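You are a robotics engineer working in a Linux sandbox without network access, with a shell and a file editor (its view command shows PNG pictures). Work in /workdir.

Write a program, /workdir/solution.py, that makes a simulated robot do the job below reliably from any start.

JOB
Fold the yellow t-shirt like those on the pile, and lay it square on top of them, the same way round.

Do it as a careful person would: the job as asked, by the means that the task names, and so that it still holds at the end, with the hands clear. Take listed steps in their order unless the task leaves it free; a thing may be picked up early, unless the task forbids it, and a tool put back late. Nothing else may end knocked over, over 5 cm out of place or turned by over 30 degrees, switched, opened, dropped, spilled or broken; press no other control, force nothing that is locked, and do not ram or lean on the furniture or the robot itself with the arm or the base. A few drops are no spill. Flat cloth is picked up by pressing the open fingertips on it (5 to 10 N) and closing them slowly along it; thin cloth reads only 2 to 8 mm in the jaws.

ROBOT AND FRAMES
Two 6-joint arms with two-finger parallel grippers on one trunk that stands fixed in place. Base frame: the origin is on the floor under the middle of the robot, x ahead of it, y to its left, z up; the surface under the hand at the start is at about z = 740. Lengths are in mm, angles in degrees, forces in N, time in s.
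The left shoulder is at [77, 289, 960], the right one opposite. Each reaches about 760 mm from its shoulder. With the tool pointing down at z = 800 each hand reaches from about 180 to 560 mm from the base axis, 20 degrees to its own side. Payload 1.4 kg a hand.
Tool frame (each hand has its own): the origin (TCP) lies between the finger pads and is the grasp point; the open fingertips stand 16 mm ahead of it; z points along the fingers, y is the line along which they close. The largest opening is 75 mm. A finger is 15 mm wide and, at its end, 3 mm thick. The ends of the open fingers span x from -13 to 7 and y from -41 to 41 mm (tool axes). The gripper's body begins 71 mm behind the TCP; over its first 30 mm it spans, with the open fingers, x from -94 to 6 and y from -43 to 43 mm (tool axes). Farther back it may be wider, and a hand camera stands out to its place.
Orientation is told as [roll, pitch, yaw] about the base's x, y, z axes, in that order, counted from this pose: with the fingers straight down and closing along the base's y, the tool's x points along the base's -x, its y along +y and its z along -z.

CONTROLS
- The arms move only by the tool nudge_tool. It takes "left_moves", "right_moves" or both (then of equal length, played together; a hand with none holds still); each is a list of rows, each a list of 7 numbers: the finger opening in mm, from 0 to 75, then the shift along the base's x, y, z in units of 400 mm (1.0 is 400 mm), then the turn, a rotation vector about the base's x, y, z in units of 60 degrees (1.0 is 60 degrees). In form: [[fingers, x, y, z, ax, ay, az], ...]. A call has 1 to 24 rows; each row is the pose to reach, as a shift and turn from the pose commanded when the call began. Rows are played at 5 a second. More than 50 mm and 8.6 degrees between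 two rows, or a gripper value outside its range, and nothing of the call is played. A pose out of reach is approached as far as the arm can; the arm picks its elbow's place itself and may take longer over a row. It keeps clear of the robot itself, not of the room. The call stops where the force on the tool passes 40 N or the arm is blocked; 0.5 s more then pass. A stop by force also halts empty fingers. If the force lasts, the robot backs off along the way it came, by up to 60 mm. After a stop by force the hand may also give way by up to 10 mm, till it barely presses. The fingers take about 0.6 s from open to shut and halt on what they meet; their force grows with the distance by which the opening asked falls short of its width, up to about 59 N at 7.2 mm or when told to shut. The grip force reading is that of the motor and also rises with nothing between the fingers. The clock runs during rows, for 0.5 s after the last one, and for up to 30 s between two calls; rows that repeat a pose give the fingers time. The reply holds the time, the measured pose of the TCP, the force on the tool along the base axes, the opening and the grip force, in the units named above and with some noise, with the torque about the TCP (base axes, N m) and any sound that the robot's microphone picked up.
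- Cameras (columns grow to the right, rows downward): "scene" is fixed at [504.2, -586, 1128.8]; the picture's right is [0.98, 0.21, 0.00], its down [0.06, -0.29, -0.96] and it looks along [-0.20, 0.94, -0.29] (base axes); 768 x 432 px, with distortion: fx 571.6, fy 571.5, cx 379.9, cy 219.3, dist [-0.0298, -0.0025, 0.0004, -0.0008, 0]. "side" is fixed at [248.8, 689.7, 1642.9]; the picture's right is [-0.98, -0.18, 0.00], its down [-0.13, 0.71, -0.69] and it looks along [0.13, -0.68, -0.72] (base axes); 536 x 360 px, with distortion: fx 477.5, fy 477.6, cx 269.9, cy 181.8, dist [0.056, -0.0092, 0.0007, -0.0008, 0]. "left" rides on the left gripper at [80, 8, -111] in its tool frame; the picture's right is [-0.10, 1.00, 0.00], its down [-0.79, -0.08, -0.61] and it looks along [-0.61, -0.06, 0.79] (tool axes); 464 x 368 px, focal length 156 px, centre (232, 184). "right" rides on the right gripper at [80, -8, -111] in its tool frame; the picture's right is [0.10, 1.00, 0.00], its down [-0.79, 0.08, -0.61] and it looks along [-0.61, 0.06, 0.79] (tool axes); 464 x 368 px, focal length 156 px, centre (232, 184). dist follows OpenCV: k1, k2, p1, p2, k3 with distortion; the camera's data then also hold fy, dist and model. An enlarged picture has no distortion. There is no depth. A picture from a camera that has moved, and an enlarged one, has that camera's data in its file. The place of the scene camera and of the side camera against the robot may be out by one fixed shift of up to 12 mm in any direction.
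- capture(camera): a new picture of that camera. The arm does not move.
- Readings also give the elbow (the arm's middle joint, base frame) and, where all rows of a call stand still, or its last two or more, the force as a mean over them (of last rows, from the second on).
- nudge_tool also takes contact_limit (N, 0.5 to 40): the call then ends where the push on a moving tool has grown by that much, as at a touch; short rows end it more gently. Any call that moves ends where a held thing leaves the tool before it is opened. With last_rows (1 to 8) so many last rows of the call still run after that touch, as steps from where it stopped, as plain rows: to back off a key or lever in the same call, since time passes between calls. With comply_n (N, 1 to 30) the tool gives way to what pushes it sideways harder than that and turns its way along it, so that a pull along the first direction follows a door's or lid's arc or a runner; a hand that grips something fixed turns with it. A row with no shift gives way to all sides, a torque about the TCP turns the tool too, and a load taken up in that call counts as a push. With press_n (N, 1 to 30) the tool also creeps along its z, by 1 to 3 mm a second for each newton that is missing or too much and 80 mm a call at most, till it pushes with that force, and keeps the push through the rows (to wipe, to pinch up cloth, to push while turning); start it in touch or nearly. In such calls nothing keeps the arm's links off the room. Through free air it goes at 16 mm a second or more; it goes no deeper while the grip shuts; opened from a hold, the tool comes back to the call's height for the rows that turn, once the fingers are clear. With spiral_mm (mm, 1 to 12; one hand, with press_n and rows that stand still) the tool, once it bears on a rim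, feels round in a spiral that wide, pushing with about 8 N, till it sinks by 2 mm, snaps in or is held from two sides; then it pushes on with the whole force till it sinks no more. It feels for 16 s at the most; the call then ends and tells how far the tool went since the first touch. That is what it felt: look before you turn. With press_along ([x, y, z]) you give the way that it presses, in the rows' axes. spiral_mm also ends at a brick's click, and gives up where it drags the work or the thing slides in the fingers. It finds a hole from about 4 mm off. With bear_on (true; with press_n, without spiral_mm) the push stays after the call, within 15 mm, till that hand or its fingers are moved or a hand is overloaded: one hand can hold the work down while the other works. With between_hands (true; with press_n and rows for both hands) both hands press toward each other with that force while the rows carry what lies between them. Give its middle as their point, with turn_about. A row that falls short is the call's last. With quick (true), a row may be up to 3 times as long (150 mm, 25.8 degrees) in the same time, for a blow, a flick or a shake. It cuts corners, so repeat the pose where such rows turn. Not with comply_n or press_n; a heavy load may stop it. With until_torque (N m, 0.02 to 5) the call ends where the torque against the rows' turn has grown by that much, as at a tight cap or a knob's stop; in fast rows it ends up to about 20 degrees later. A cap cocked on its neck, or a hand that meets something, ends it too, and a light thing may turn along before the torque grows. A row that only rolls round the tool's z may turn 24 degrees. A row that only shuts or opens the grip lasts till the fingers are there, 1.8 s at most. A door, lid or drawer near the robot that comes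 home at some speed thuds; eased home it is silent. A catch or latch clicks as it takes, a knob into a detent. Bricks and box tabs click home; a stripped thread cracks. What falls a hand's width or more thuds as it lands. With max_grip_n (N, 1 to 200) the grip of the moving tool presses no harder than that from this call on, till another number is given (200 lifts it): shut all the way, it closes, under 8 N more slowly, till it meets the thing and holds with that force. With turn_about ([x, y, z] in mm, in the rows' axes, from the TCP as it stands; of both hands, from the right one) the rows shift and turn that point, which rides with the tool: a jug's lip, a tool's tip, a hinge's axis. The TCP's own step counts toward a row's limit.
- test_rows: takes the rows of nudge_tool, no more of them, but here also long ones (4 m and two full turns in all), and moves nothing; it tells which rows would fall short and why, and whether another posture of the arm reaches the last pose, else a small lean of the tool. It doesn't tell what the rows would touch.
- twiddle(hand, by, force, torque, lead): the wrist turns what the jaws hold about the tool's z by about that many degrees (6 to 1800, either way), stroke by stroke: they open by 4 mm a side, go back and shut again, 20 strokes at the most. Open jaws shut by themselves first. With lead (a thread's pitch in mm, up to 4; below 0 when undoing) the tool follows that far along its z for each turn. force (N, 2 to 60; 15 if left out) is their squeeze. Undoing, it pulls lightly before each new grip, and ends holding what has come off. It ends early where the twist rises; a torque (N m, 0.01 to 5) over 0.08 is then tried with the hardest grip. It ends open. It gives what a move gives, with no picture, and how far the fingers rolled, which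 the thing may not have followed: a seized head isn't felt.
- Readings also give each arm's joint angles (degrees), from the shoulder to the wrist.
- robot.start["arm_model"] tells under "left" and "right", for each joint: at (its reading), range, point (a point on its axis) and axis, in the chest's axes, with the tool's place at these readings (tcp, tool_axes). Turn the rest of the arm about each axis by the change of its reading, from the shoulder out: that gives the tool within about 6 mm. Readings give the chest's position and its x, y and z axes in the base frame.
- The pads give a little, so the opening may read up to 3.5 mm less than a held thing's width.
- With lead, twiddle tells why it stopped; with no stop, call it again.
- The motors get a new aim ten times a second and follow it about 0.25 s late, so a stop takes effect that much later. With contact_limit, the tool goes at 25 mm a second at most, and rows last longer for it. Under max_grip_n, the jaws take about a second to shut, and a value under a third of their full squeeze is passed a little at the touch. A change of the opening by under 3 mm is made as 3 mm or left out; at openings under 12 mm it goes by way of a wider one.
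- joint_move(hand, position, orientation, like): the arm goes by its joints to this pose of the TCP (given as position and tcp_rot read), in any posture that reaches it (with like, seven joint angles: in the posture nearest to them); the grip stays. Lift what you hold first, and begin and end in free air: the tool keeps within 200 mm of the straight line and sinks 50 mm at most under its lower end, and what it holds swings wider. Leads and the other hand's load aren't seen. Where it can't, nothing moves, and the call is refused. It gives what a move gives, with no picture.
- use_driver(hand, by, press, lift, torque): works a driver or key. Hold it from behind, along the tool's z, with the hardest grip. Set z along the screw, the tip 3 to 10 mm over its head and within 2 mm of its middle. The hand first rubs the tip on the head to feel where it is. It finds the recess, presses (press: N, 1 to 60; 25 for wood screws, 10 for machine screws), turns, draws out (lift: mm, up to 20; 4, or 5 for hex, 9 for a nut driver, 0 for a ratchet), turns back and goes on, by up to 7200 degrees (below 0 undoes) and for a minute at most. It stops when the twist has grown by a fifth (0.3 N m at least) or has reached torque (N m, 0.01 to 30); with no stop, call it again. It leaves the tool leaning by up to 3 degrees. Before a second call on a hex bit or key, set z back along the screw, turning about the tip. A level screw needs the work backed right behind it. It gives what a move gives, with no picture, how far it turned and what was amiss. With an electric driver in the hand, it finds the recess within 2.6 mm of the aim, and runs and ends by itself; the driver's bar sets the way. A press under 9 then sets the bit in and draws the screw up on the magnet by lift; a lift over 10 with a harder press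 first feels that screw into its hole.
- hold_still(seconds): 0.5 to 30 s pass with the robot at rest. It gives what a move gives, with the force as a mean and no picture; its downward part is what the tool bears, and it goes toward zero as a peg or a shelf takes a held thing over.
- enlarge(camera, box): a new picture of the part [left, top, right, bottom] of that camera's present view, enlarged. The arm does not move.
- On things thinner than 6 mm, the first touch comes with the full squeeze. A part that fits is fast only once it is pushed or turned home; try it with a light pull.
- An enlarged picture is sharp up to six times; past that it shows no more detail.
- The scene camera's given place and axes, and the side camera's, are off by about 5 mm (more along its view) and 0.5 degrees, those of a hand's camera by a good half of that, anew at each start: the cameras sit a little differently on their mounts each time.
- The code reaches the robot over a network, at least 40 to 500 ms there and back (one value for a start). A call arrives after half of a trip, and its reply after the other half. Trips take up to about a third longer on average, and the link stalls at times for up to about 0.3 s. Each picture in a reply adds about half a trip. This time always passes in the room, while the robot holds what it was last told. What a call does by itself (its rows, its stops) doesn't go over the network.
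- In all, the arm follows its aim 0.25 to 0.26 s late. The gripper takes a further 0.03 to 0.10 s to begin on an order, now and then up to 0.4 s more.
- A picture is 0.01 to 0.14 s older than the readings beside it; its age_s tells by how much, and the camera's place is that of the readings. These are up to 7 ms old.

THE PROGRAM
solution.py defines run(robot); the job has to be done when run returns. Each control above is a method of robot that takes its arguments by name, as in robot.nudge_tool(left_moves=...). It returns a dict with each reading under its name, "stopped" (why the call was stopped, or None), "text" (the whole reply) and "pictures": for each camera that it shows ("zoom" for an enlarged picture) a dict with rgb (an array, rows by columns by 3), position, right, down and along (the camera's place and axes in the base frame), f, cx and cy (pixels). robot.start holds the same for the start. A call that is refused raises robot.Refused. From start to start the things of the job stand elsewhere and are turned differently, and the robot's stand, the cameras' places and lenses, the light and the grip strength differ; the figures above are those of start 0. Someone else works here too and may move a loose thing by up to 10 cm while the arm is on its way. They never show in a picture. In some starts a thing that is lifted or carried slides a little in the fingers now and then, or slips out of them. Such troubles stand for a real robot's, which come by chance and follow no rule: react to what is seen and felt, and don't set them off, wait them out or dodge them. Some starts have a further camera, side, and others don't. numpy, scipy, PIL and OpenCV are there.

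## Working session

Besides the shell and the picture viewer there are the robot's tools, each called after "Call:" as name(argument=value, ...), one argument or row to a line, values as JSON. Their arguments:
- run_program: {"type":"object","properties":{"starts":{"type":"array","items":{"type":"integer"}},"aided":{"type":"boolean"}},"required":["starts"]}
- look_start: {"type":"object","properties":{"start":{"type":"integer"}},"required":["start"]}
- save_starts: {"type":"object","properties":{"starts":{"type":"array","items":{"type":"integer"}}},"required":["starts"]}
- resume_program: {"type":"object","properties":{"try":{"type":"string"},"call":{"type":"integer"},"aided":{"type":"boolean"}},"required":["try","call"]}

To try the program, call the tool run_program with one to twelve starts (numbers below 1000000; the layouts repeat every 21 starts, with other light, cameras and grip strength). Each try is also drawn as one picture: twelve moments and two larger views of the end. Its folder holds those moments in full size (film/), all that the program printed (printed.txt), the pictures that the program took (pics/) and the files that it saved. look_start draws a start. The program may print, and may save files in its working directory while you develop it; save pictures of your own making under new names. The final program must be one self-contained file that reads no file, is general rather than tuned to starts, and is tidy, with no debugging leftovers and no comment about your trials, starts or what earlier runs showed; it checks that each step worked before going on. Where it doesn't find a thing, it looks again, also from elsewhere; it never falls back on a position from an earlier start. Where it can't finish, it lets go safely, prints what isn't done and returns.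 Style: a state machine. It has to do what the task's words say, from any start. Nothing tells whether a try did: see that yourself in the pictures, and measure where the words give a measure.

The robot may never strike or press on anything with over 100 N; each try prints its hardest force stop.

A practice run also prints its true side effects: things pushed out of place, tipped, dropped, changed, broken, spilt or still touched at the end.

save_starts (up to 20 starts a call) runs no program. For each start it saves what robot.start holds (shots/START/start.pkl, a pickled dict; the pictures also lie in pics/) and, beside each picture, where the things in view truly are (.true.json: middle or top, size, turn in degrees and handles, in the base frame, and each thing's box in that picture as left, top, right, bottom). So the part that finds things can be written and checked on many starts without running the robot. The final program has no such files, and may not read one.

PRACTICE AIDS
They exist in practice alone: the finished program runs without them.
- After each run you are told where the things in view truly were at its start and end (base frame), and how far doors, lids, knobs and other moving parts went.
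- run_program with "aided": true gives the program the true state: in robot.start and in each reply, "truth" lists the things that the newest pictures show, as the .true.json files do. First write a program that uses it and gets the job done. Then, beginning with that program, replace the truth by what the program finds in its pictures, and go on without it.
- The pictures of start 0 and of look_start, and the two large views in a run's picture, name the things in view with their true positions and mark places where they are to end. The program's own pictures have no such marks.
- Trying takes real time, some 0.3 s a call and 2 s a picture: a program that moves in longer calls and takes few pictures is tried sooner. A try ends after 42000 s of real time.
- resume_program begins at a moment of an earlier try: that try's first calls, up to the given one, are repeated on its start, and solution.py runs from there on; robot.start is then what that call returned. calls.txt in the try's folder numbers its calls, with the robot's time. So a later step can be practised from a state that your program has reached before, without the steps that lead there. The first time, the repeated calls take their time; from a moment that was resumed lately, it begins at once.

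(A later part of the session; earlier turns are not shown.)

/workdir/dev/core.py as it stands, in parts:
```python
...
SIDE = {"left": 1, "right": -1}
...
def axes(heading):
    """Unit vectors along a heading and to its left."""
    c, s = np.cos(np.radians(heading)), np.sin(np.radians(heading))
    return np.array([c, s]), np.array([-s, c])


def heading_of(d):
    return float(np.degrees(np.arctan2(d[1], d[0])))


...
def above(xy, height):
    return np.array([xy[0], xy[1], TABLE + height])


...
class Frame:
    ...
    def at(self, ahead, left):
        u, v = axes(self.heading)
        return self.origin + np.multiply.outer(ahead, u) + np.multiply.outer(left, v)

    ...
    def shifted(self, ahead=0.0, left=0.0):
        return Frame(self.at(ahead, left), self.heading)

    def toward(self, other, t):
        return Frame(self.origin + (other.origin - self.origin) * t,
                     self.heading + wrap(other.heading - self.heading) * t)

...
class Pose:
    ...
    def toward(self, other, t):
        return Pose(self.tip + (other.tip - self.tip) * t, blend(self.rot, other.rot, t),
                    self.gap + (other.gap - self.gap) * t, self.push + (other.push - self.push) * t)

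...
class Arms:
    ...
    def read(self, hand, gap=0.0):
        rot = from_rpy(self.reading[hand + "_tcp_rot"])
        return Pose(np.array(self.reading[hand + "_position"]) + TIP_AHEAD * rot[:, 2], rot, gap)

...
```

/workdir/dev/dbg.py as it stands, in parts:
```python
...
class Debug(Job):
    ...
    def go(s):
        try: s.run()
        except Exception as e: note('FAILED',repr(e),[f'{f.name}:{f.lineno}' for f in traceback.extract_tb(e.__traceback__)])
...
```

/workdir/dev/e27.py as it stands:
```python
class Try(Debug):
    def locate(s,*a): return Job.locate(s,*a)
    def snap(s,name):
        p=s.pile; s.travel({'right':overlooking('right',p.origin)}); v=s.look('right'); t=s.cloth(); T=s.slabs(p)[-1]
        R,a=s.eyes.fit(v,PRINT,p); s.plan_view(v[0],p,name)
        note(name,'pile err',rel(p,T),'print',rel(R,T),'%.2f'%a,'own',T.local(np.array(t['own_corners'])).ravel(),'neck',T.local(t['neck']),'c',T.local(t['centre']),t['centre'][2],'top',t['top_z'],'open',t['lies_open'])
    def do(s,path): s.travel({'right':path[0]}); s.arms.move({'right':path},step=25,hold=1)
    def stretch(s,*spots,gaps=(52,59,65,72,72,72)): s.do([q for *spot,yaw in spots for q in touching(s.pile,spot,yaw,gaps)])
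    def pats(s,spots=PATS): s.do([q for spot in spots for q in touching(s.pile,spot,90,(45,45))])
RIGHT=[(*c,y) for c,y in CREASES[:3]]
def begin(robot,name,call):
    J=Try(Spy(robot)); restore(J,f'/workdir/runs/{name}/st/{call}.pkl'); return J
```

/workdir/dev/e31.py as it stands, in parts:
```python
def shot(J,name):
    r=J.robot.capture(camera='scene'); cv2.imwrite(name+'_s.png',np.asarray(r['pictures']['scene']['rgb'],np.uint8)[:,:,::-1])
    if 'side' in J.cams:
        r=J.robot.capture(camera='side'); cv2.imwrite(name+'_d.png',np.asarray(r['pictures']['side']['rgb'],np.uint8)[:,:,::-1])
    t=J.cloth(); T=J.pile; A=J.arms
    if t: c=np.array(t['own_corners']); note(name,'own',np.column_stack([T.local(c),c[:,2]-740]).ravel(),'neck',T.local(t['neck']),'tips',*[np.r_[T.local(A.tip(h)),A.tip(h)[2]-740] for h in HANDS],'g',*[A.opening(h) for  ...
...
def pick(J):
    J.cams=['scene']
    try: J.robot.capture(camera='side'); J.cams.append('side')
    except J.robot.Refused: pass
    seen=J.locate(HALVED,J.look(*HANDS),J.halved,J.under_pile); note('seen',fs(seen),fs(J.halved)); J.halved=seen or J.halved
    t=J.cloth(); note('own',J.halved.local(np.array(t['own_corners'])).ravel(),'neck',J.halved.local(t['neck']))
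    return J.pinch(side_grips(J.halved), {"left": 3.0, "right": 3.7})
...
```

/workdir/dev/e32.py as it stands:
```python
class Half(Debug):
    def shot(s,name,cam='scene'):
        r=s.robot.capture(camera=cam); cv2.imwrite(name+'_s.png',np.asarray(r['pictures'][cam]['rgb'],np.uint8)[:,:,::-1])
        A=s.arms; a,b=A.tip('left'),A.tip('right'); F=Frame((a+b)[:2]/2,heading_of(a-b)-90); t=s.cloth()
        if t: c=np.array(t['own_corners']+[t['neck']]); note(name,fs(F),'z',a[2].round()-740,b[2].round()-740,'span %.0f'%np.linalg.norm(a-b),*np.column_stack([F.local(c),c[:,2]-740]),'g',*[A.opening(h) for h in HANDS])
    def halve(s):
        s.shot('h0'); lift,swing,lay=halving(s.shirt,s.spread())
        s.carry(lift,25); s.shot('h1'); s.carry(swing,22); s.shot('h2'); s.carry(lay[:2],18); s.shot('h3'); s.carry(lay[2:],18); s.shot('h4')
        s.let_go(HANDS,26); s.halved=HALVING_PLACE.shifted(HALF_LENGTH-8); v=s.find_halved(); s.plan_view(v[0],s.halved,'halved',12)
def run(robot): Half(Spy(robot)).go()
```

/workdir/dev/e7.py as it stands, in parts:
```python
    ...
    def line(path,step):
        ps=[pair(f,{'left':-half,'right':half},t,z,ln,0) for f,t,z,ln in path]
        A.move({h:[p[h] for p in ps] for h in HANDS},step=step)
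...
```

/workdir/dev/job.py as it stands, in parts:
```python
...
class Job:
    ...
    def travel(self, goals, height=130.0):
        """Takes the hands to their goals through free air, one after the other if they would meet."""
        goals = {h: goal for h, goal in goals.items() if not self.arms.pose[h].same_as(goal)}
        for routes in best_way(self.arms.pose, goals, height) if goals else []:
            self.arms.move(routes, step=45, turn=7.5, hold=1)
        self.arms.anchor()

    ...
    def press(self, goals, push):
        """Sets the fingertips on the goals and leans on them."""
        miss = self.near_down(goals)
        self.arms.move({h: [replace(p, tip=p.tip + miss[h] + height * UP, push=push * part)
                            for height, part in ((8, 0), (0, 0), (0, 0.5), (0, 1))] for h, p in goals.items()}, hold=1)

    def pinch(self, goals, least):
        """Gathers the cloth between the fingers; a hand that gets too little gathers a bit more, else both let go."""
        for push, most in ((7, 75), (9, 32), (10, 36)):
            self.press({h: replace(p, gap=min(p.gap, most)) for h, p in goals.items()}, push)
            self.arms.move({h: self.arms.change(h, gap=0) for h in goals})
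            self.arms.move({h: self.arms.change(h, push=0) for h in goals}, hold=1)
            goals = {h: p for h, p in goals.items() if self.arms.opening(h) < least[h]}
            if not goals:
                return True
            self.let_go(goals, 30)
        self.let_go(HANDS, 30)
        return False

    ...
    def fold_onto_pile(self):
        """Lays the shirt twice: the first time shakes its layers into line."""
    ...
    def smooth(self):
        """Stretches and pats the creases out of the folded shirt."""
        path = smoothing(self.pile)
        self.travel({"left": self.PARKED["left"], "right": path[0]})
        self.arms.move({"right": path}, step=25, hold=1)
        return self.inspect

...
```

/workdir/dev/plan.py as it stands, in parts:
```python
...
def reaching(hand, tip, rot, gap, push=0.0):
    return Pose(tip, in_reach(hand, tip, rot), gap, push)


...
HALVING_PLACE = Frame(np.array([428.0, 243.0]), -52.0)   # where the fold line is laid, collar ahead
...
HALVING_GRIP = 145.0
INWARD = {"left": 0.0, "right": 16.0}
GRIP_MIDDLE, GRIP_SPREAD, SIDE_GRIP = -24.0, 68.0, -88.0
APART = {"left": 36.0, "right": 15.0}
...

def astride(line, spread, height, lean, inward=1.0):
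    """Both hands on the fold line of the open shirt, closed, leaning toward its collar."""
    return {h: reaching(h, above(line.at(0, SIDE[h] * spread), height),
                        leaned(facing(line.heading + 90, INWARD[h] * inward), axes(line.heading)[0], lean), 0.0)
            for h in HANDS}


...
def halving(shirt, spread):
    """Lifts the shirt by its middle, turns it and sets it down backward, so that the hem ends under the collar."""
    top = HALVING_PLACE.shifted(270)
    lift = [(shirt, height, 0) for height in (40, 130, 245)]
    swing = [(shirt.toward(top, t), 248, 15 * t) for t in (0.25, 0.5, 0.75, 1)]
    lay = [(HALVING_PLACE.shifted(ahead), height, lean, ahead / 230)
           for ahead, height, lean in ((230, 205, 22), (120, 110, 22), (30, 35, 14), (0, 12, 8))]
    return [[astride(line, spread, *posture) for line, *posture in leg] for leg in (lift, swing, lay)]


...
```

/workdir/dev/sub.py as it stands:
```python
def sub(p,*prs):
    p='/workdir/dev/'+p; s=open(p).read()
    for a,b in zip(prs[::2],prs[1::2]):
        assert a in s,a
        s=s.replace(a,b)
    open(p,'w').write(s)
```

View /workdir/dev/t.png

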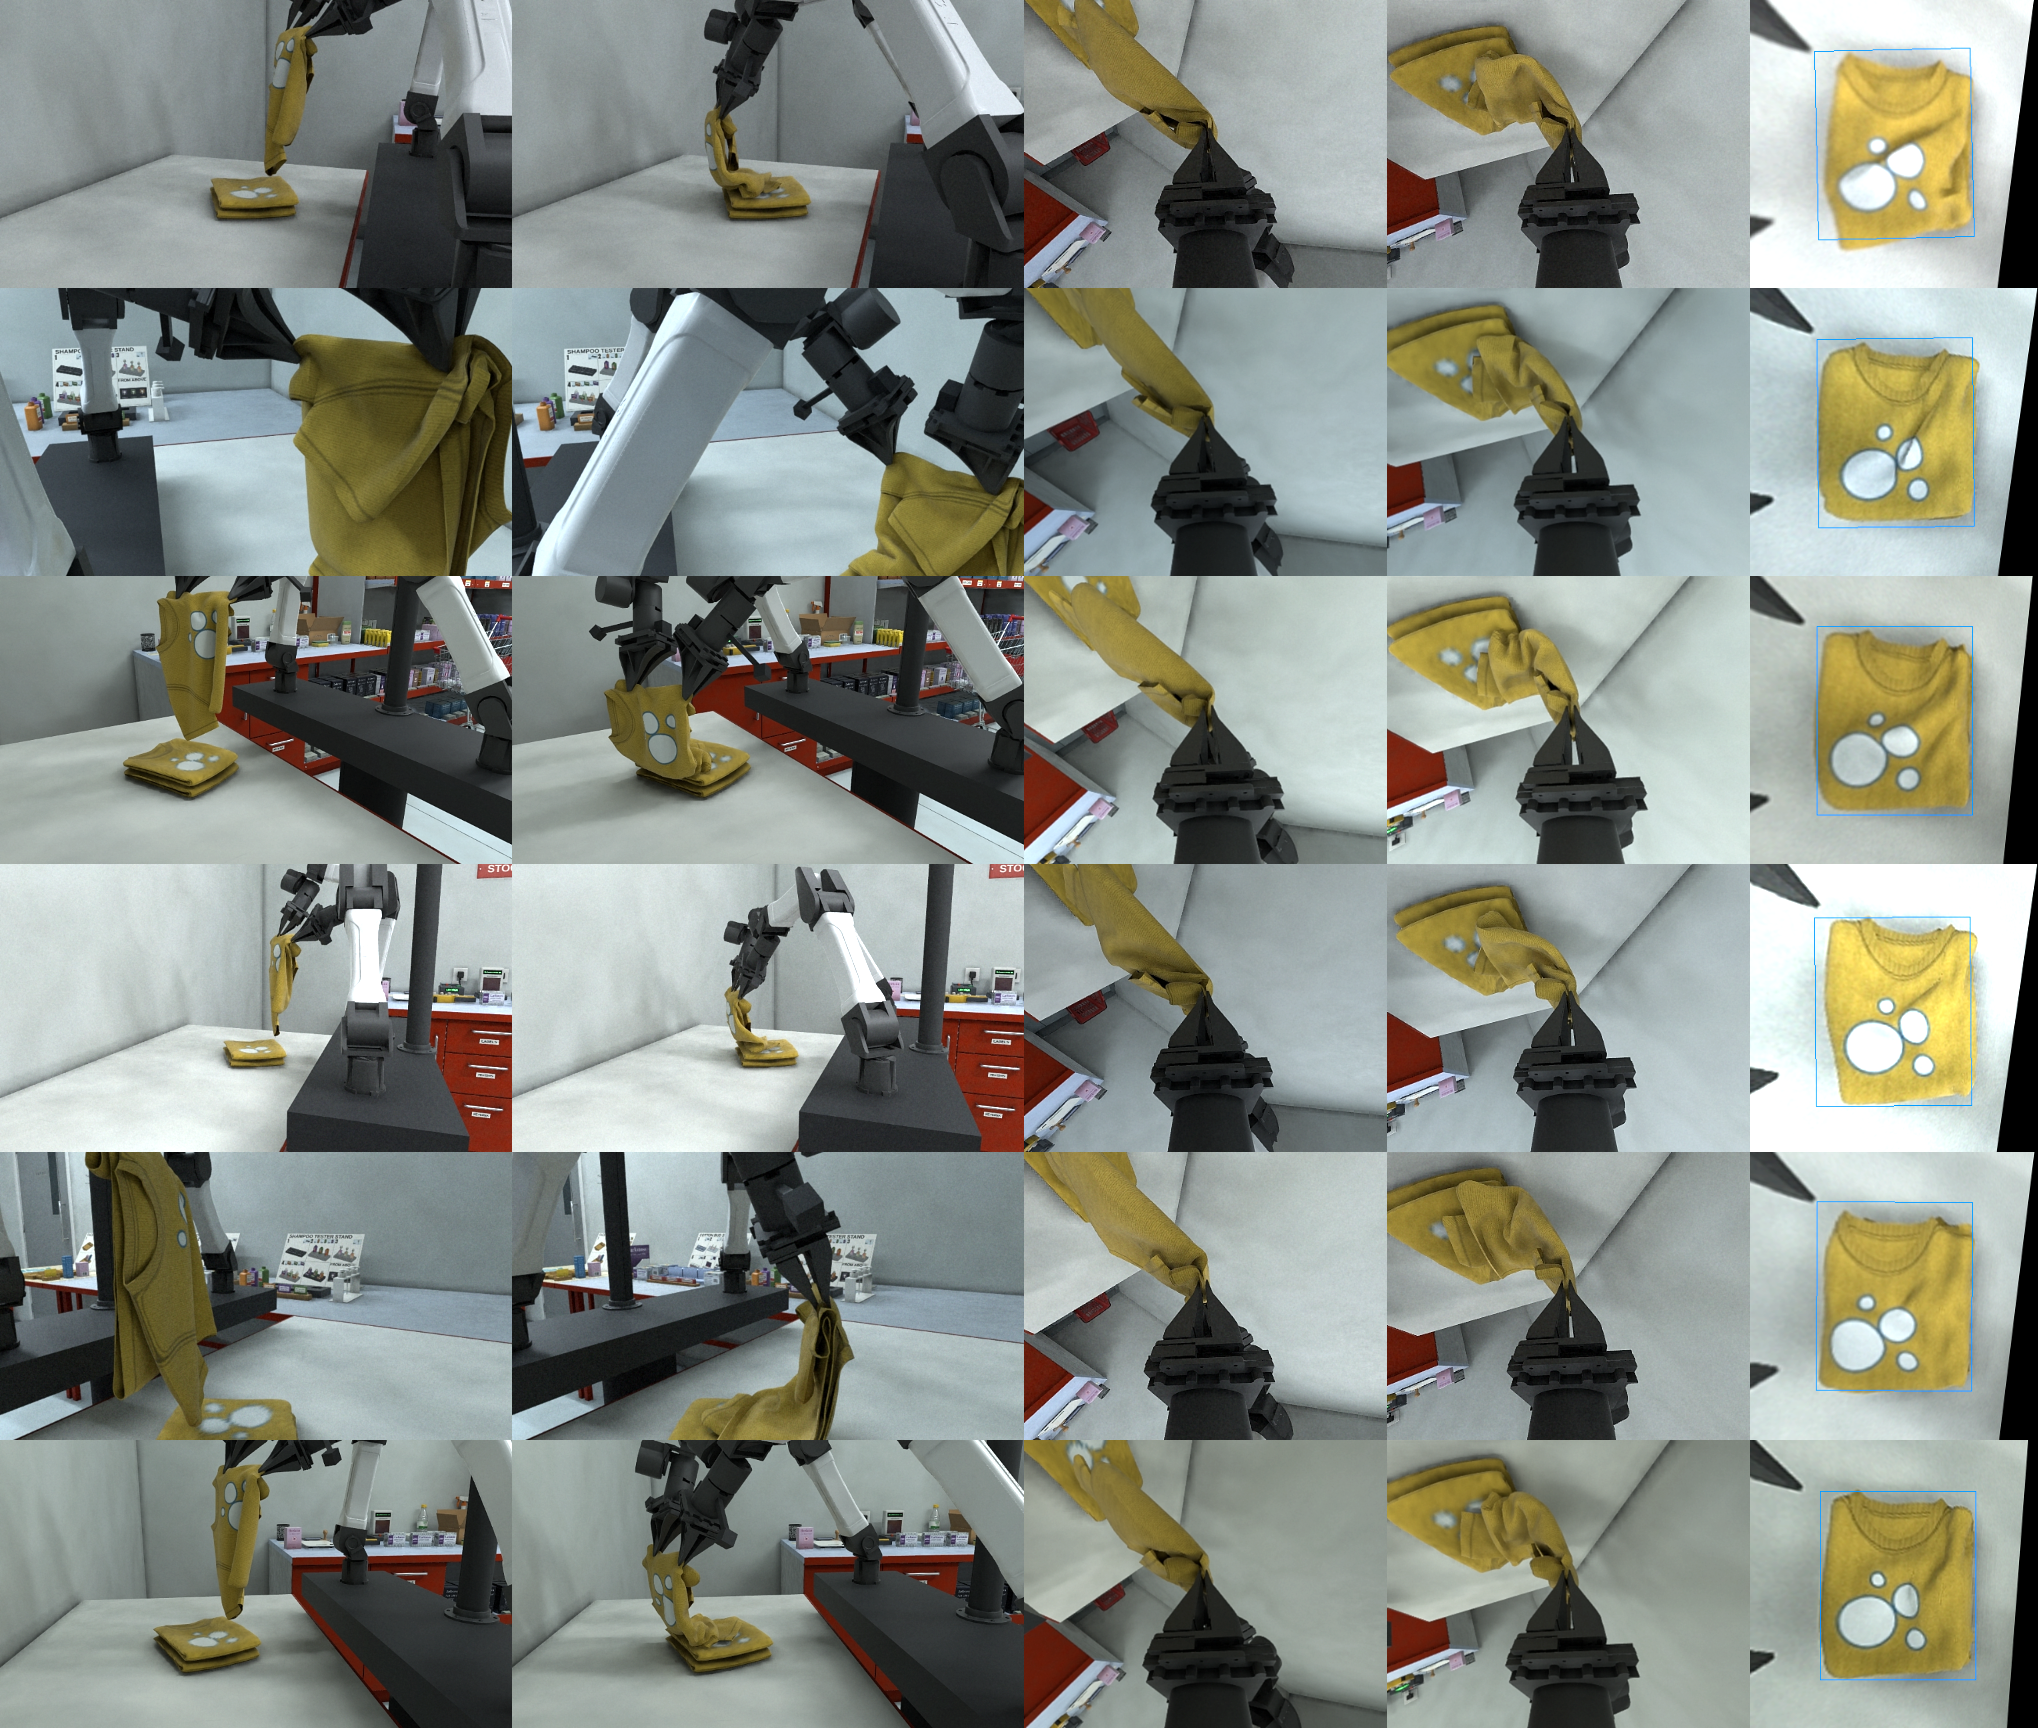

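```bash
cd /workdir && python3 - <<'EOF'
import cv2,numpy as np,glob
fs=['runs/076_start94500/film/'+n for n in ('02_102s.png','04_112s.png','06_119s.png','08_125s.png')]+['runs/075_start94500/a0_s.png']
ims=[cv2.imread(f) for f in fs]; print([i.shape for i in ims])
ims=[cv2.resize(i,(768,432))[270:432,380:560] for i in ims]
cv2.imwrite('dev/t.png',np.clip(np.hstack([cv2.resize(i,None,fx=2.3,fy=2.3,interpolation=cv2.INTER_CUBIC) for i in ims])*1.6,0,255).astype(np.uint8))
EOF
```

```text
[(400, 640, 3), (400, 640, 3), (400, 640, 3), (400, 640, 3), (432, 768, 3)]
```

View /workdir/dev/t.png

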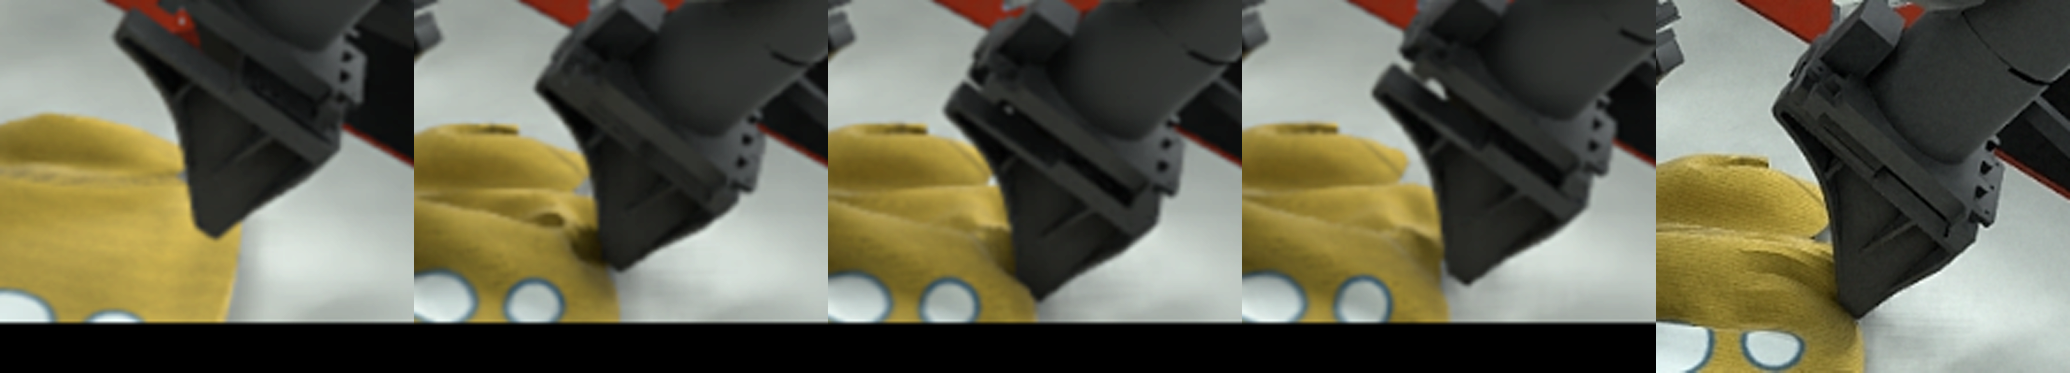

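```bash
cd /workdir && cat > /tmp/ed.py <<'EOF'
exec(open('/workdir/dev/sub.py').read())
sub('job.py','''        """Gathers the cloth between the fingers; a hand that gets too little gathers a bit more, else both let go."""
        for push, most in ((7, 75), (9, 32), (10, 36)):
            self.press({h: replace(p, gap=min(p.gap, most)) for h, p in goals.items()}, push)
''','''        """Gathers the cloth between the fingers; a hand that gets too little tries farther in, else both let go."""
        across = axes(heading_of(goals["right"].tip - goals["left"].tip))[0]
        for push, most, inward in PINCHES:
            self.press({h: replace(p, tip=p.tip + np.r_[SIDE[h] * inward * across, 0], gap=min(p.gap, most))
                        for h, p in goals.items()}, push)
''')
sub('plan.py','''INWARD = {"left": 0.0, "right": 16.0}
''','''PINCHES = (7, 75, 0), (8, 32, 14), (9, 36, 22)  # push, widest opening and shift away from the edge, for each attempt
INWARD = {"left": 0.0, "right": 16.0}
''')
EOF
python3 /tmp/ed.py; cat > dev/go.py <<'EOF'
PINCHES=((7,75,-6),)+PINCHES[1:]
def run(robot):
    J=begin(robot,'069_start94500',46)
    if pick(J):
        J.cams=['scene']; shot(J,'a0'); J.fold_onto_pile(); J.travel({'left':J.PARKED['left']}); J.snap('laid'); J.smooth(); J.snap('smooth')
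EOF
dev/mk.sh dev/core.py dev/see.py dev/plan.py dev/job.py dev/dbg.py dev/e27.py dev/e31.py dev/go.py
```

```text
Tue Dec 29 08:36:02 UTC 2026
```

Call:
resume_program(
  try="069_start94500",
  call=46,
  aided=true,
)

```text
start 94500: the program ran to its end; ended at 221 s after 37 calls; force stops 0; side effects: tee pile was pushed out of place; picture: runs/080_start94500/film.png
truly, at the start (base frame, mm): yellow t-shirt middle [469.0, 71.0, 742.0], its own corners (two of the hem, then the upper outer ends) [[229.0, 225.0, 742.0], [247.0, -107.0, 742.0], [597.0, -175.0, 743.0], [570.0, 329.0, 743.0]], the middle of its top edge [672.0, 82.0, 742.0], 100% lying open; folded yellow t-shirt middle [460.0, -405.0, 771.0], turned -65.0 degrees; folded yellow t-shirt middle [457.0, -405.0, 750.0], turned -67.0 degrees
truly, at the end (base frame, mm): yellow t-shirt middle [421.0, -177.0, 794.0], its own corners (two of the hem, then the upper outer ends) [[395.0, -239.0, 783.0], [451.0, -279.0, 783.0], [495.0, -205.0, 794.0], [374.0, -214.0, 782.0]], the middle of its top edge [481.0, -282.0, 786.0], 28% lying open; folded yellow t-shirt middle [431.0, -195.0, 771.0], turned -152.0 degrees; folded yellow t-shirt middle [429.0, -191.0, 750.0], turned -153.0 degrees
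```

```bash
cd /workdir && dev/mk.sh dev/core.py dev/see.py dev/plan.py dev/job.py; cat runs/080_start94500/log.txt; python3 - <<'EOF'
import cv2,numpy as np
d='/workdir/runs/080_start94500/'
cv2.imwrite('/workdir/dev/t.png',np.hstack([cv2.imread(d+'a0_s.png')[82:,250:650],cv2.imread(d+'laid.png'),cv2.imread(d+'smooth.png')]))
EOF
```

```text
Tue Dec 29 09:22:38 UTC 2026
seen (486 168 -51) (493 170 -49)
own [  76.  183.   65. -124.  -14. -180.   -3.  188.] neck [111.   4.]
- pressed #51 t=106.0 w70 | l [359. 188. 746.] e[-3.  1. -1.] F[-2. -1. 12.] g55.8 | r [448.  73. 746.] e[-3.  2.  1.] F[ 3.  2. 12.] g55.8
- opening #53 t=112.8 w230 | l [364. 187. 748.] e[ 2. -0.  0.] F[-2.  1.  5.] g0.0
- pressed #57 t=119.1 w180 | l [370. 172. 748.] e[ 2. -2.  3.] F[-1.  1. 18.] g32.0
- pinched #59 t=125.8 w242 | l [374. 170. 749.] e[ 6. -5.  4.] F[-0.  0.  6.] g4.6 | r [450.  74. 746.] e[-2.  3.  1.] F[4. 2. 5.] g5.1
a0 own [-271.  399.    2. -206.  134.    6. -246.   41.    1. -351.  390.    1.] neck [-189.  233.] tips [-349.  120.    9.] [-230.  142.    6.] g 4.6 5.1
== fold_onto_pile
- opening #67 t=156.4 w849 | l [ 319. -157.  796.] e[3. 2. 2.] F[2. 0. 4.] g2.7 | r [ 385. -265.  795.] e[2. 5. 1.] F[5. 1. 1.] g4.6
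laid pile err (0 1 -0) print (-2 3 1) 0.89 own [ 21. -52.  82. -23.  37.  51. -10. -58.] neck [96.  2.] c [-21.   0.] 797.0 top 826.0 open 0.26
== smooth
smooth pile err (-0 -0 -0) print (1 4 2) 0.94 own [ 22. -52.  84. -22.  39.  52. -10. -59.] neck [100.   3.] c [-21.  -0.] 794.0 top 819.0 open 0.28
```

View /workdir/dev/t.png

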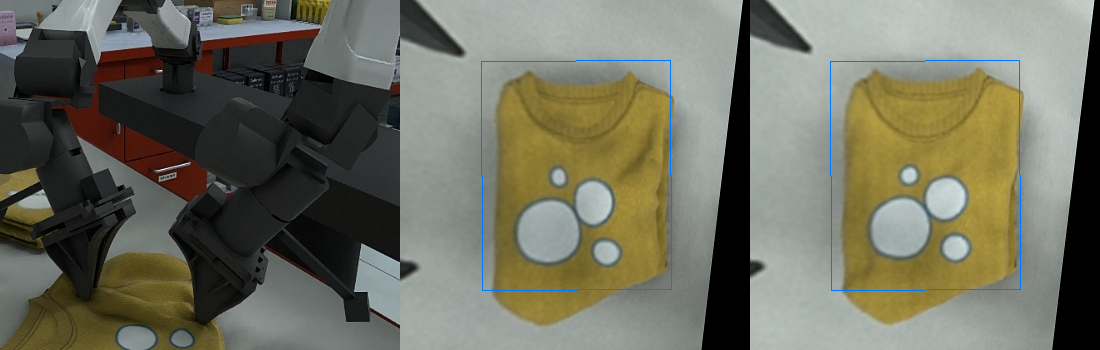

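```bash
cd /workdir && cat > /tmp/ed.py <<'EOF'
exec(open('/workdir/dev/sub.py').read())
sub('plan.py','''def astride(line, spread, height, lean, inward=1.0):
    """Both hands on the fold line of the open shirt, closed, leaning toward its collar."""
    return {h: reaching(h, above(line.at(0, SIDE[h] * spread), height),
''','''def astride(line, spread, height, lean, outstretched, inward=1.0):
    """Both hands on the fold line of the open shirt, closed, leaning toward its collar."""
    return {h: reaching(h, above(line.at(0, SIDE[h] * spread), height - DIP[h] * outstretched),
''')
sub('plan.py','''    lift = [(shirt, height, 0) for height in (40, 130, 245)]
    swing = [(shirt.toward(top, t), 248, 15 * t) for t in (0.25, 0.5, 0.75, 1)]
    lay = [(HALVING_PLACE.shifted(ahead), height, lean, ahead / 230)
''','''    lift = [(shirt, height, 0, 0) for height in (40, 130, 245)]
    swing = [(shirt.toward(top, t), 248, 15 * t, t) for t in (0.25, 0.5, 0.75, 1)]
    lay = [(HALVING_PLACE.shifted(ahead), height, lean, ahead / 230, ahead / 230)
''')
sub('plan.py','''INWARD = {"left": 0.0, "right": 16.0}
''','''INWARD = {"left": 0.0, "right": 16.0}
DIP = {"left": 15.0, "right": 0.0}  # an outstretched hand lies flatter, so the cloth leaves it above its fingertips
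''')
EOF
python3 /tmp/ed.py; sed -i "s/s.shot('h0'); lift/lift/; s/s.carry(lift,25); s.shot('h1');/s.carry(lift,25);/; s/s.carry(lay\[:2\],18); s.shot('h3'); s.carry(lay\[2:\],18);/s.carry(lay,18);/" dev/e32.py; cat dev/e32.py | tail -6; dev/mk.sh dev/core.py dev/see.py dev/plan.py dev/job.py dev/dbg.py dev/e32.py
```

```text
        if t: c=np.array(t['own_corners']+[t['neck']]); note(name,fs(F),'z',a[2].round()-740,b[2].round()-740,'span %.0f'%np.linalg.norm(a-b),*np.column_stack([F.local(c),c[:,2]-740]),'g',*[A.opening(h) for h in HANDS])
    def halve(s):
        lift,swing,lay=halving(s.shirt,s.spread())
        s.carry(lift,25); s.carry(swing,22); s.shot('h2'); s.carry(lay,18); s.shot('h4')
        s.let_go(HANDS,26); s.halved=HALVING_PLACE.shifted(HALF_LENGTH-8); v=s.find_halved(); s.plan_view(v[0],s.halved,'halved',12)
def run(robot): Half(Spy(robot)).go()
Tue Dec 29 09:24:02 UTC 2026
```

Call:
run_program(
  starts=[94500,84006,94512,94518,73500,94514,94516,94519],
  aided=true,
)

```text
start 94500: the program ran to its end; ended at 43 s after 19 calls; force stops 0; side effects: none; picture: runs/081_start94500/film.png
truly, at the start (base frame, mm): yellow t-shirt middle [469.0, 71.0, 742.0], its own corners (two of the hem, then the upper outer ends) [[229.0, 225.0, 742.0], [247.0, -107.0, 742.0], [597.0, -175.0, 743.0], [570.0, 329.0, 743.0]], the middle of its top edge [672.0, 82.0, 742.0], 100% lying open; folded yellow t-shirt middle [460.0, -405.0, 771.0], turned -65.0 degrees; folded yellow t-shirt middle [457.0, -405.0, 750.0], turned -67.0 degrees
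truly, at the end (base frame, mm): yellow t-shirt middle [490.0, 177.0, 747.0], its own corners (two of the hem, then the upper outer ends) [[679.0, 205.0, 742.0], [420.0, 12.0, 748.0], [359.0, 71.0, 741.0], [635.0, 276.0, 741.0]], the middle of its top edge [561.0, 83.0, 743.0], 54% lying open; folded yellow t-shirt middle [460.0, -405.0, 771.0], turned -65.0 degrees; folded yellow t-shirt middle [457.0, -405.0, 750.0], turned -67.0 degrees

start 84006: the program ran to its end; ended at 44 s after 19 calls; force stops 0; side effects: none; picture: runs/081_start84006/film.png
truly, at the start (base frame, mm): yellow t-shirt middle [480.0, 128.0, 742.0], its own corners (two of the hem, then the upper outer ends) [[249.0, 295.0, 742.0], [248.0, -38.0, 742.0], [594.0, -125.0, 743.0], [595.0, 380.0, 743.0]], the middle of its top edge [683.0, 127.0, 742.0], 100% lying open; folded yellow t-shirt middle [318.0, -354.0, 771.0], turned -73.0 degrees; folded yellow t-shirt middle [316.0, -347.0, 750.0], turned -75.0 degrees
truly, at the end (base frame, mm): yellow t-shirt middle [485.0, 177.0, 747.0], its own corners (two of the hem, then the upper outer ends) [[663.0, 194.0, 744.0], [417.0, 3.0, 742.0], [333.0, 58.0, 741.0], [667.0, 299.0, 741.0]], the middle of its top edge [557.0, 81.0, 742.0], 55% lying open; folded yellow t-shirt middle [318.0, -354.0, 771.0], turned -73.0 degrees; folded yellow t-shirt middle [316.0, -347.0, 750.0], turned -75.0 degrees

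start 94512: the program ran to its end; ended at 46 s after 19 calls; force stops 0; side effects: none; picture: runs/081_start94512/film.png
truly, at the start (base frame, mm): yellow t-shirt middle [485.0, 157.0, 742.0], its own corners (two of the hem, then the upper outer ends) [[276.0, 351.0, 742.0], [235.0, 20.0, 742.0], [568.0, -107.0, 743.0], [630.0, 393.0, 743.0]], the middle of its top edge [686.0, 132.0, 742.0], 100% lying open; folded yellow t-shirt middle [452.0, -314.0, 771.0], turned -116.0 degrees; folded yellow t-shirt middle [451.0, -305.0, 750.0], turned -118.0 degrees
truly, at the end (base frame, mm): yellow t-shirt middle [488.0, 176.0, 747.0], its own corners (two of the hem, then the upper outer ends) [[671.0, 217.0, 742.0], [446.0, 17.0, 752.0], [330.0, 66.0, 741.0], [618.0, 270.0, 741.0]], the middle of its top edge [552.0, 84.0, 746.0], 53% lying open; folded yellow t-shirt middle [452.0, -314.0, 771.0], turned -116.0 degrees; folded yellow t-shirt middle [451.0, -305.0, 750.0], turned -118.0 degrees

start 94518: the program ran to its end; ended at 46 s after 19 calls; force stops 0; side effects: none; picture: runs/081_start94518/film.png
truly, at the start (base frame, mm): yellow t-shirt middle [484.0, -5.0, 742.0], its own corners (two of the hem, then the upper outer ends) [[257.0, 168.0, 742.0], [248.0, -165.0, 742.0], [592.0, -261.0, 743.0], [606.0, 244.0, 743.0]], the middle of its top edge [687.0, -11.0, 742.0], 100% lying open; folded yellow t-shirt middle [407.0, -454.0, 771.0], turned -83.0 degrees; folded yellow t-shirt middle [407.0, -446.0, 750.0], turned -85.0 degrees
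truly, at the end (base frame, mm): yellow t-shirt middle [486.0, 174.0, 747.0], its own corners (two of the hem, then the upper outer ends) [[672.0, 197.0, 742.0], [414.0, 5.0, 744.0], [363.0, 57.0, 741.0], [629.0, 276.0, 741.0]], the middle of its top edge [559.0, 80.0, 743.0], 54% lying open; folded yellow t-shirt middle [407.0, -454.0, 771.0], turned -83.0 degrees; folded yellow t-shirt middle [407.0, -446.0, 750.0], turned -85.0 degrees

start 73500: the program ran to its end; ended at 43 s after 19 calls; force stops 0; side effects: none; picture: runs/081_start73500/film.png
truly, at the start (base frame, mm): yellow t-shirt middle [469.0, 71.0, 742.0], its own corners (two of the hem, then the upper outer ends) [[229.0, 225.0, 742.0], [247.0, -107.0, 742.0], [597.0, -175.0, 743.0], [571.0, 329.0, 743.0]], the middle of its top edge [672.0, 82.0, 742.0], 100% lying open; folded yellow t-shirt middle [460.0, -406.0, 771.0], turned -65.0 degrees; folded yellow t-shirt middle [457.0, -405.0, 750.0], turned -67.0 degrees
truly, at the end (base frame, mm): yellow t-shirt middle [489.0, 172.0, 747.0], its own corners (two of the hem, then the upper outer ends) [[670.0, 195.0, 742.0], [428.0, 27.0, 742.0], [345.0, 64.0, 741.0], [631.0, 270.0, 741.0]], the middle of its top edge [558.0, 77.0, 742.0], 54% lying open; folded yellow t-shirt middle [460.0, -406.0, 771.0], turned -65.0 degrees; folded yellow t-shirt middle [457.0, -405.0, 750.0], turned -67.0 degrees

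start 94514: the program ran to its end; ended at 46 s after 19 calls; force stops 0; side effects: none; picture: runs/081_start94514/film.png
truly, at the start (base frame, mm): yellow t-shirt middle [496.0, -11.0, 742.0], its own corners (two of the hem, then the upper outer ends) [[268.0, 160.0, 742.0], [261.0, -173.0, 742.0], [606.0, -266.0, 743.0], [614.0, 239.0, 743.0]], the middle of its top edge [699.0, -15.0, 742.0], 100% lying open; folded yellow t-shirt middle [449.0, -402.0, 771.0], turned -81.0 degrees; folded yellow t-shirt middle [449.0, -394.0, 750.0], turned -84.0 degrees
truly, at the end (base frame, mm): yellow t-shirt middle [487.0, 177.0, 746.0], its own corners (two of the hem, then the upper outer ends) [[680.0, 201.0, 742.0], [428.0, -3.0, 744.0], [339.0, 56.0, 741.0], [631.0, 295.0, 741.0]], the middle of its top edge [559.0, 89.0, 745.0], 55% lying open; folded yellow t-shirt middle [449.0, -402.0, 771.0], turned -81.0 degrees; folded yellow t-shirt middle [449.0, -394.0, 750.0], turned -84.0 degrees

start 94516: the program ran to its end; ended at 50 s after 19 calls; force stops 0; side effects: none; picture: runs/081_start94516/film.png
truly, at the start (base frame, mm): yellow t-shirt middle [471.0, 116.0, 742.0], its own corners (two of the hem, then the upper outer ends) [[214.0, 239.0, 742.0], [272.0, -88.0, 742.0], [628.0, -112.0, 743.0], [540.0, 384.0, 743.0]], the middle of its top edge [671.0, 151.0, 742.0], 100% lying open; folded yellow t-shirt middle [344.0, -319.0, 771.0], turned -120.0 degrees; folded yellow t-shirt middle [342.0, -310.0, 750.0], turned -122.0 degrees
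truly, at the end (base frame, mm): yellow t-shirt middle [485.0, 178.0, 747.0], its own corners (two of the hem, then the upper outer ends) [[674.0, 207.0, 742.0], [425.0, 3.0, 742.0], [340.0, 64.0, 741.0], [629.0, 290.0, 741.0]], the middle of its top edge [556.0, 85.0, 743.0], 55% lying open; folded yellow t-shirt middle [344.0, -319.0, 771.0], turned -120.0 degrees; folded yellow t-shirt middle [342.0, -310.0, 750.0], turned -122.0 degrees

start 94519: the program ran to its end; ended at 43 s after 19 calls; force stops 0; side effects: none; picture: runs/081_start94519/film.png
truly, at the start (base frame, mm): yellow t-shirt middle [463.0, 18.0, 742.0], its own corners (two of the hem, then the upper outer ends) [[201.0, 131.0, 742.0], [273.0, -194.0, 742.0], [630.0, -203.0, 743.0], [520.0, 289.0, 743.0]], the middle of its top edge [661.0, 62.0, 742.0], 100% lying open; folded yellow t-shirt middle [474.0, -481.0, 771.0], turned -77.0 degrees; folded yellow t-shirt middle [473.0, -472.0, 750.0], turned -79.0 degrees
truly, at the end (base frame, mm): yellow t-shirt middle [479.0, 176.0, 746.0], its own corners (two of the hem, then the upper outer ends) [[669.0, 188.0, 742.0], [408.0, -1.0, 742.0], [339.0, 64.0, 741.0], [625.0, 277.0, 741.0]], the middle of its top edge [550.0, 84.0, 745.0], 55% lying open; folded yellow t-shirt middle [474.0, -481.0, 771.0], turned -77.0 degrees; folded yellow t-shirt middle [473.0, -472.0, 750.0], turned -79.0 degrees
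```

```bash
cd /workdir && dev/mk.sh dev/core.py dev/see.py dev/plan.py dev/job.py; for d in runs/081_*; do echo $d; grep -E "^h[0-9]|see halved" $d/log.txt; done; python3 - <<'EOF'
import cv2,numpy as np,glob
ims=[cv2.imread(f'{d}/halved.png') for d in sorted(glob.glob('/workdir/runs/081_*'))]
cv2.imwrite('/workdir/dev/t.png',np.vstack([np.hstack(ims[:4]),np.hstack(ims[4:])]))
EOF
```

```text
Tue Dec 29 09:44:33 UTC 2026
runs/081_start73500
h2 (591 33 -51) z 219.0 247.0 span 289 [  5. 163.  35.] [ -18. -151.   46.] [ -23. -170.  120.] [-32. 173.  98.] [20. -9. 44.] g 4.0 3.6
h4 (429 240 -51) z 13.0 12.0 span 292 [185. 161.   3.] [ 166. -135.    3.] [  85. -175.    1.] [103. 176.   1.] [208.  -1.   3.] g 4.0 3.6
see halved shirt #19 (494 159 -53) 0.79 0.93 moved (5 -0 -1) corners [  77.  163.   65. -132.  -14. -176.   -7.  177.] neck [104.   2.] top 772.0
runs/081_start84006
h2 (593 32 -52) z 228.0 247.0 span 289 [-23. 166.  41.] [ -24. -147.   44.] [ -26. -179.  116.] [-30. 200. 109.] [15. -2. 45.] g 3.0 2.6
h4 (429 240 -52) z 14.0 14.0 span 291 [181. 155.   5.] [ 179. -156.    2.] [  83. -188.    1.] [100. 223.   1.] [204.   2.   3.] g 2.8 2.4
see halved shirt #19 (488 165 -51) 0.79 1.00 moved (-4 -0 1) corners [  87.  154.   82. -157.  -14. -188.    8.  223.] neck [109.   0.] top 769.0
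runs/081_start94500
h2 (591 33 -51) z 219.0 241.0 span 286 [  5. 167.  34.] [ -14. -149.   38.] [ -24. -168.  107.] [-28. 183.  99.] [15. -0. 38.] g 4.0 3.4
h4 (430 241 -52) z 16.0 13.0 span 294 [183. 174.   2.] [ 174. -149.    8.] [  90. -161.    1.] [100. 183.   1.] [206.   5.   4.] g 3.8 3.4
see halved shirt #19 (491 168 -52) 0.79 1.00 moved (-4 3 0) corners [  87.  171.   78. -152.   -6. -163.    4.  180.] neck [110.   3.] top 765.0
runs/081_start94512
h2 (591 31 -51) z 222.0 244.0 span 290 [  1. 177.  52.] [ -10. -144.   38.] [ -23. -180.  110.] [-30. 182. 107.] [20. -1. 44.] g 3.8 3.8
h4 (429 241 -52) z 12.0 12.0 span 295 [167. 176.   2.] [ 188. -125.   12.] [  77. -186.    1.] [ 93. 167.   1.] [199.   0.   7.] g 3.8 3.8
see halved shirt #19 (488 167 -53) 0.77 0.95 moved (-5 1 -1) corners [  71.  176.   94. -124.  -15. -187.   -4.  166.] neck [105.   1.] top 773.0
runs/081_start94514
h2 (591 30 -52) z 222.0 244.0 span 286 [ -8. 164.  36.] [ -11. -157.   43.] [ -24. -188.  118.] [-14. 184. 109.] [11. -4. 47.] g 3.5 3.8
h4 (428 239 -51) z 13.0 10.0 span 290 [188. 172.   2.] [ 188. -152.    4.] [  86. -184.    1.] [ 84. 193.   1.] [198.   7.   5.] g 3.5 3.8
see halved shirt #19 (486 166 -50) 0.80 0.96 moved (-6 -1 2) corners [  97.  171.   93. -153.   -9. -184.   -7.  194.] neck [106.   7.] top 768.0
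runs/081_start94516
h2 (590 31 -52) z 224.0 244.0 span 289 [-15. 165.  37.] [ -17. -153.   42.] [ -21. -181.  117.] [-38. 182. 103.] [16. -4. 45.] g 4.1 2.9
h4 (428 241 -51) z 14.0 11.0 span 295 [180. 172.   2.] [ 184. -150.    2.] [  84. -178.    1.] [ 87. 188.   1.] [201.   3.   4.] g 3.8 2.9
see halved shirt #19 (489 165 -52) 0.79 0.99 moved (-3 0 -0) corners [  80.  172.   90. -150.  -11. -180.  -14.  187.] neck [104.   4.] top 766.0
runs/081_start94518
h2 (590 31 -52) z 222.0 246.0 span 290 [-10. 158.  36.] [ -27. -153.   46.] [ -22. -177.  112.] [-34. 172. 102.] [15. -7. 41.] g 4.2 3.5
h4 (429 239 -51) z 13.0 13.0 span 294 [184. 163.   2.] [ 172. -159.    4.] [  99. -166.    1.] [ 97. 179.   1.] [205.   1.   4.] g 4.0 3.5
see halved shirt #19 (487 162 -52) 0.78 1.00 moved (-1 -3 0) corners [  86.  167.   78. -155.    5. -162.   -2.  182.] neck [108.   6.] top 764.0
runs/081_start94519
h2 (591 30 -52) z 222.0 247.0 span 286 [  2. 158.  32.] [ -27. -155.   46.] [ -26. -168.  112.] [-18. 174. 106.] [15. -5. 47.] g 3.2 4.2
h4 (429 241 -52) z 14.0 15.0 span 291 [190. 157.   2.] [ 178. -165.    2.] [  84. -180.    1.] [ 92. 177.   1.] [198.  -2.   7.] g 3.2 3.8
see halved shirt #19 (482 165 -52) 0.77 1.00 moved (-8 -5 -0) corners [  96.  162.   87. -160.   -7. -175.   -1.  182.] neck [106.   5.] top 766.0
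```

View /workdir/dev/t.png

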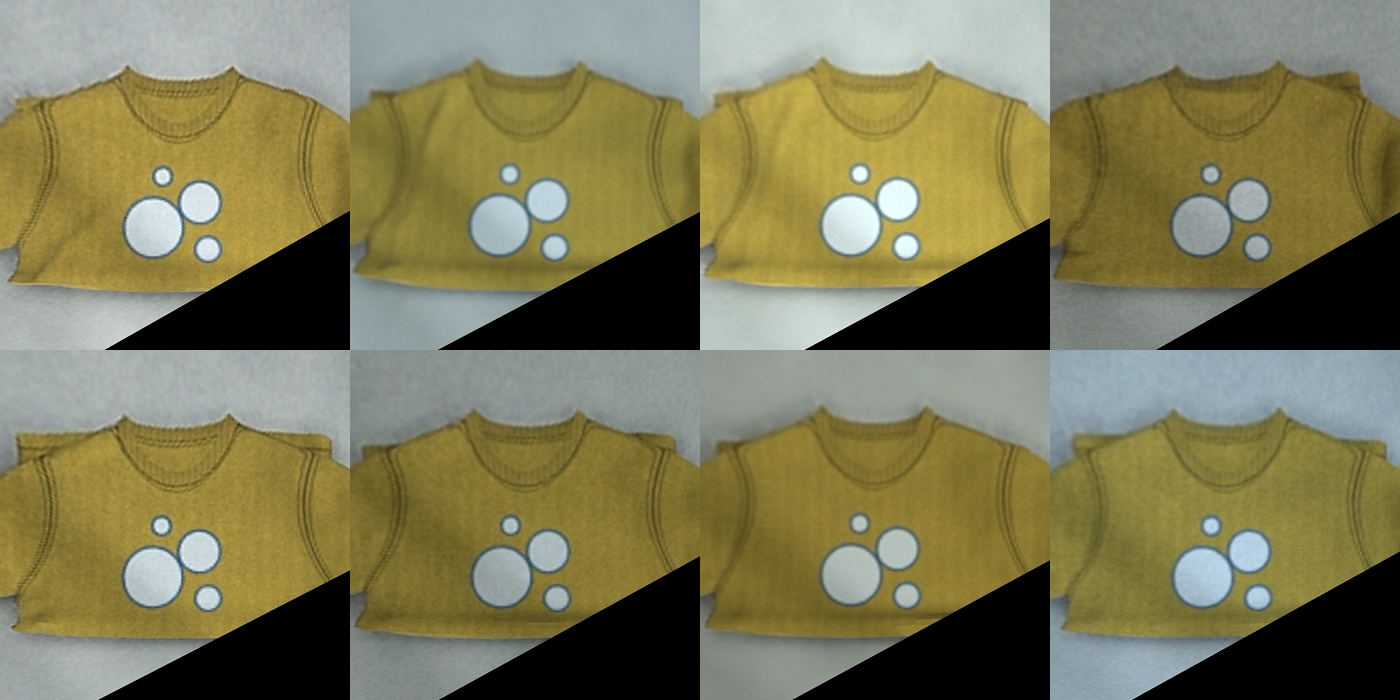

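```bash
cd /workdir && dev/mk.sh dev/core.py dev/see.py dev/plan.py dev/job.py; mkdir -p dev/v82 && cp dev/core.py dev/see.py dev/plan.py dev/job.py solution.py dev/v82/; awk 'length>120' solution.py; python3 -m pyflakes solution.py 2>&1 | head
```

```text
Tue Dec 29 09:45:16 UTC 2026
python3.13: No module named pyflakes
```

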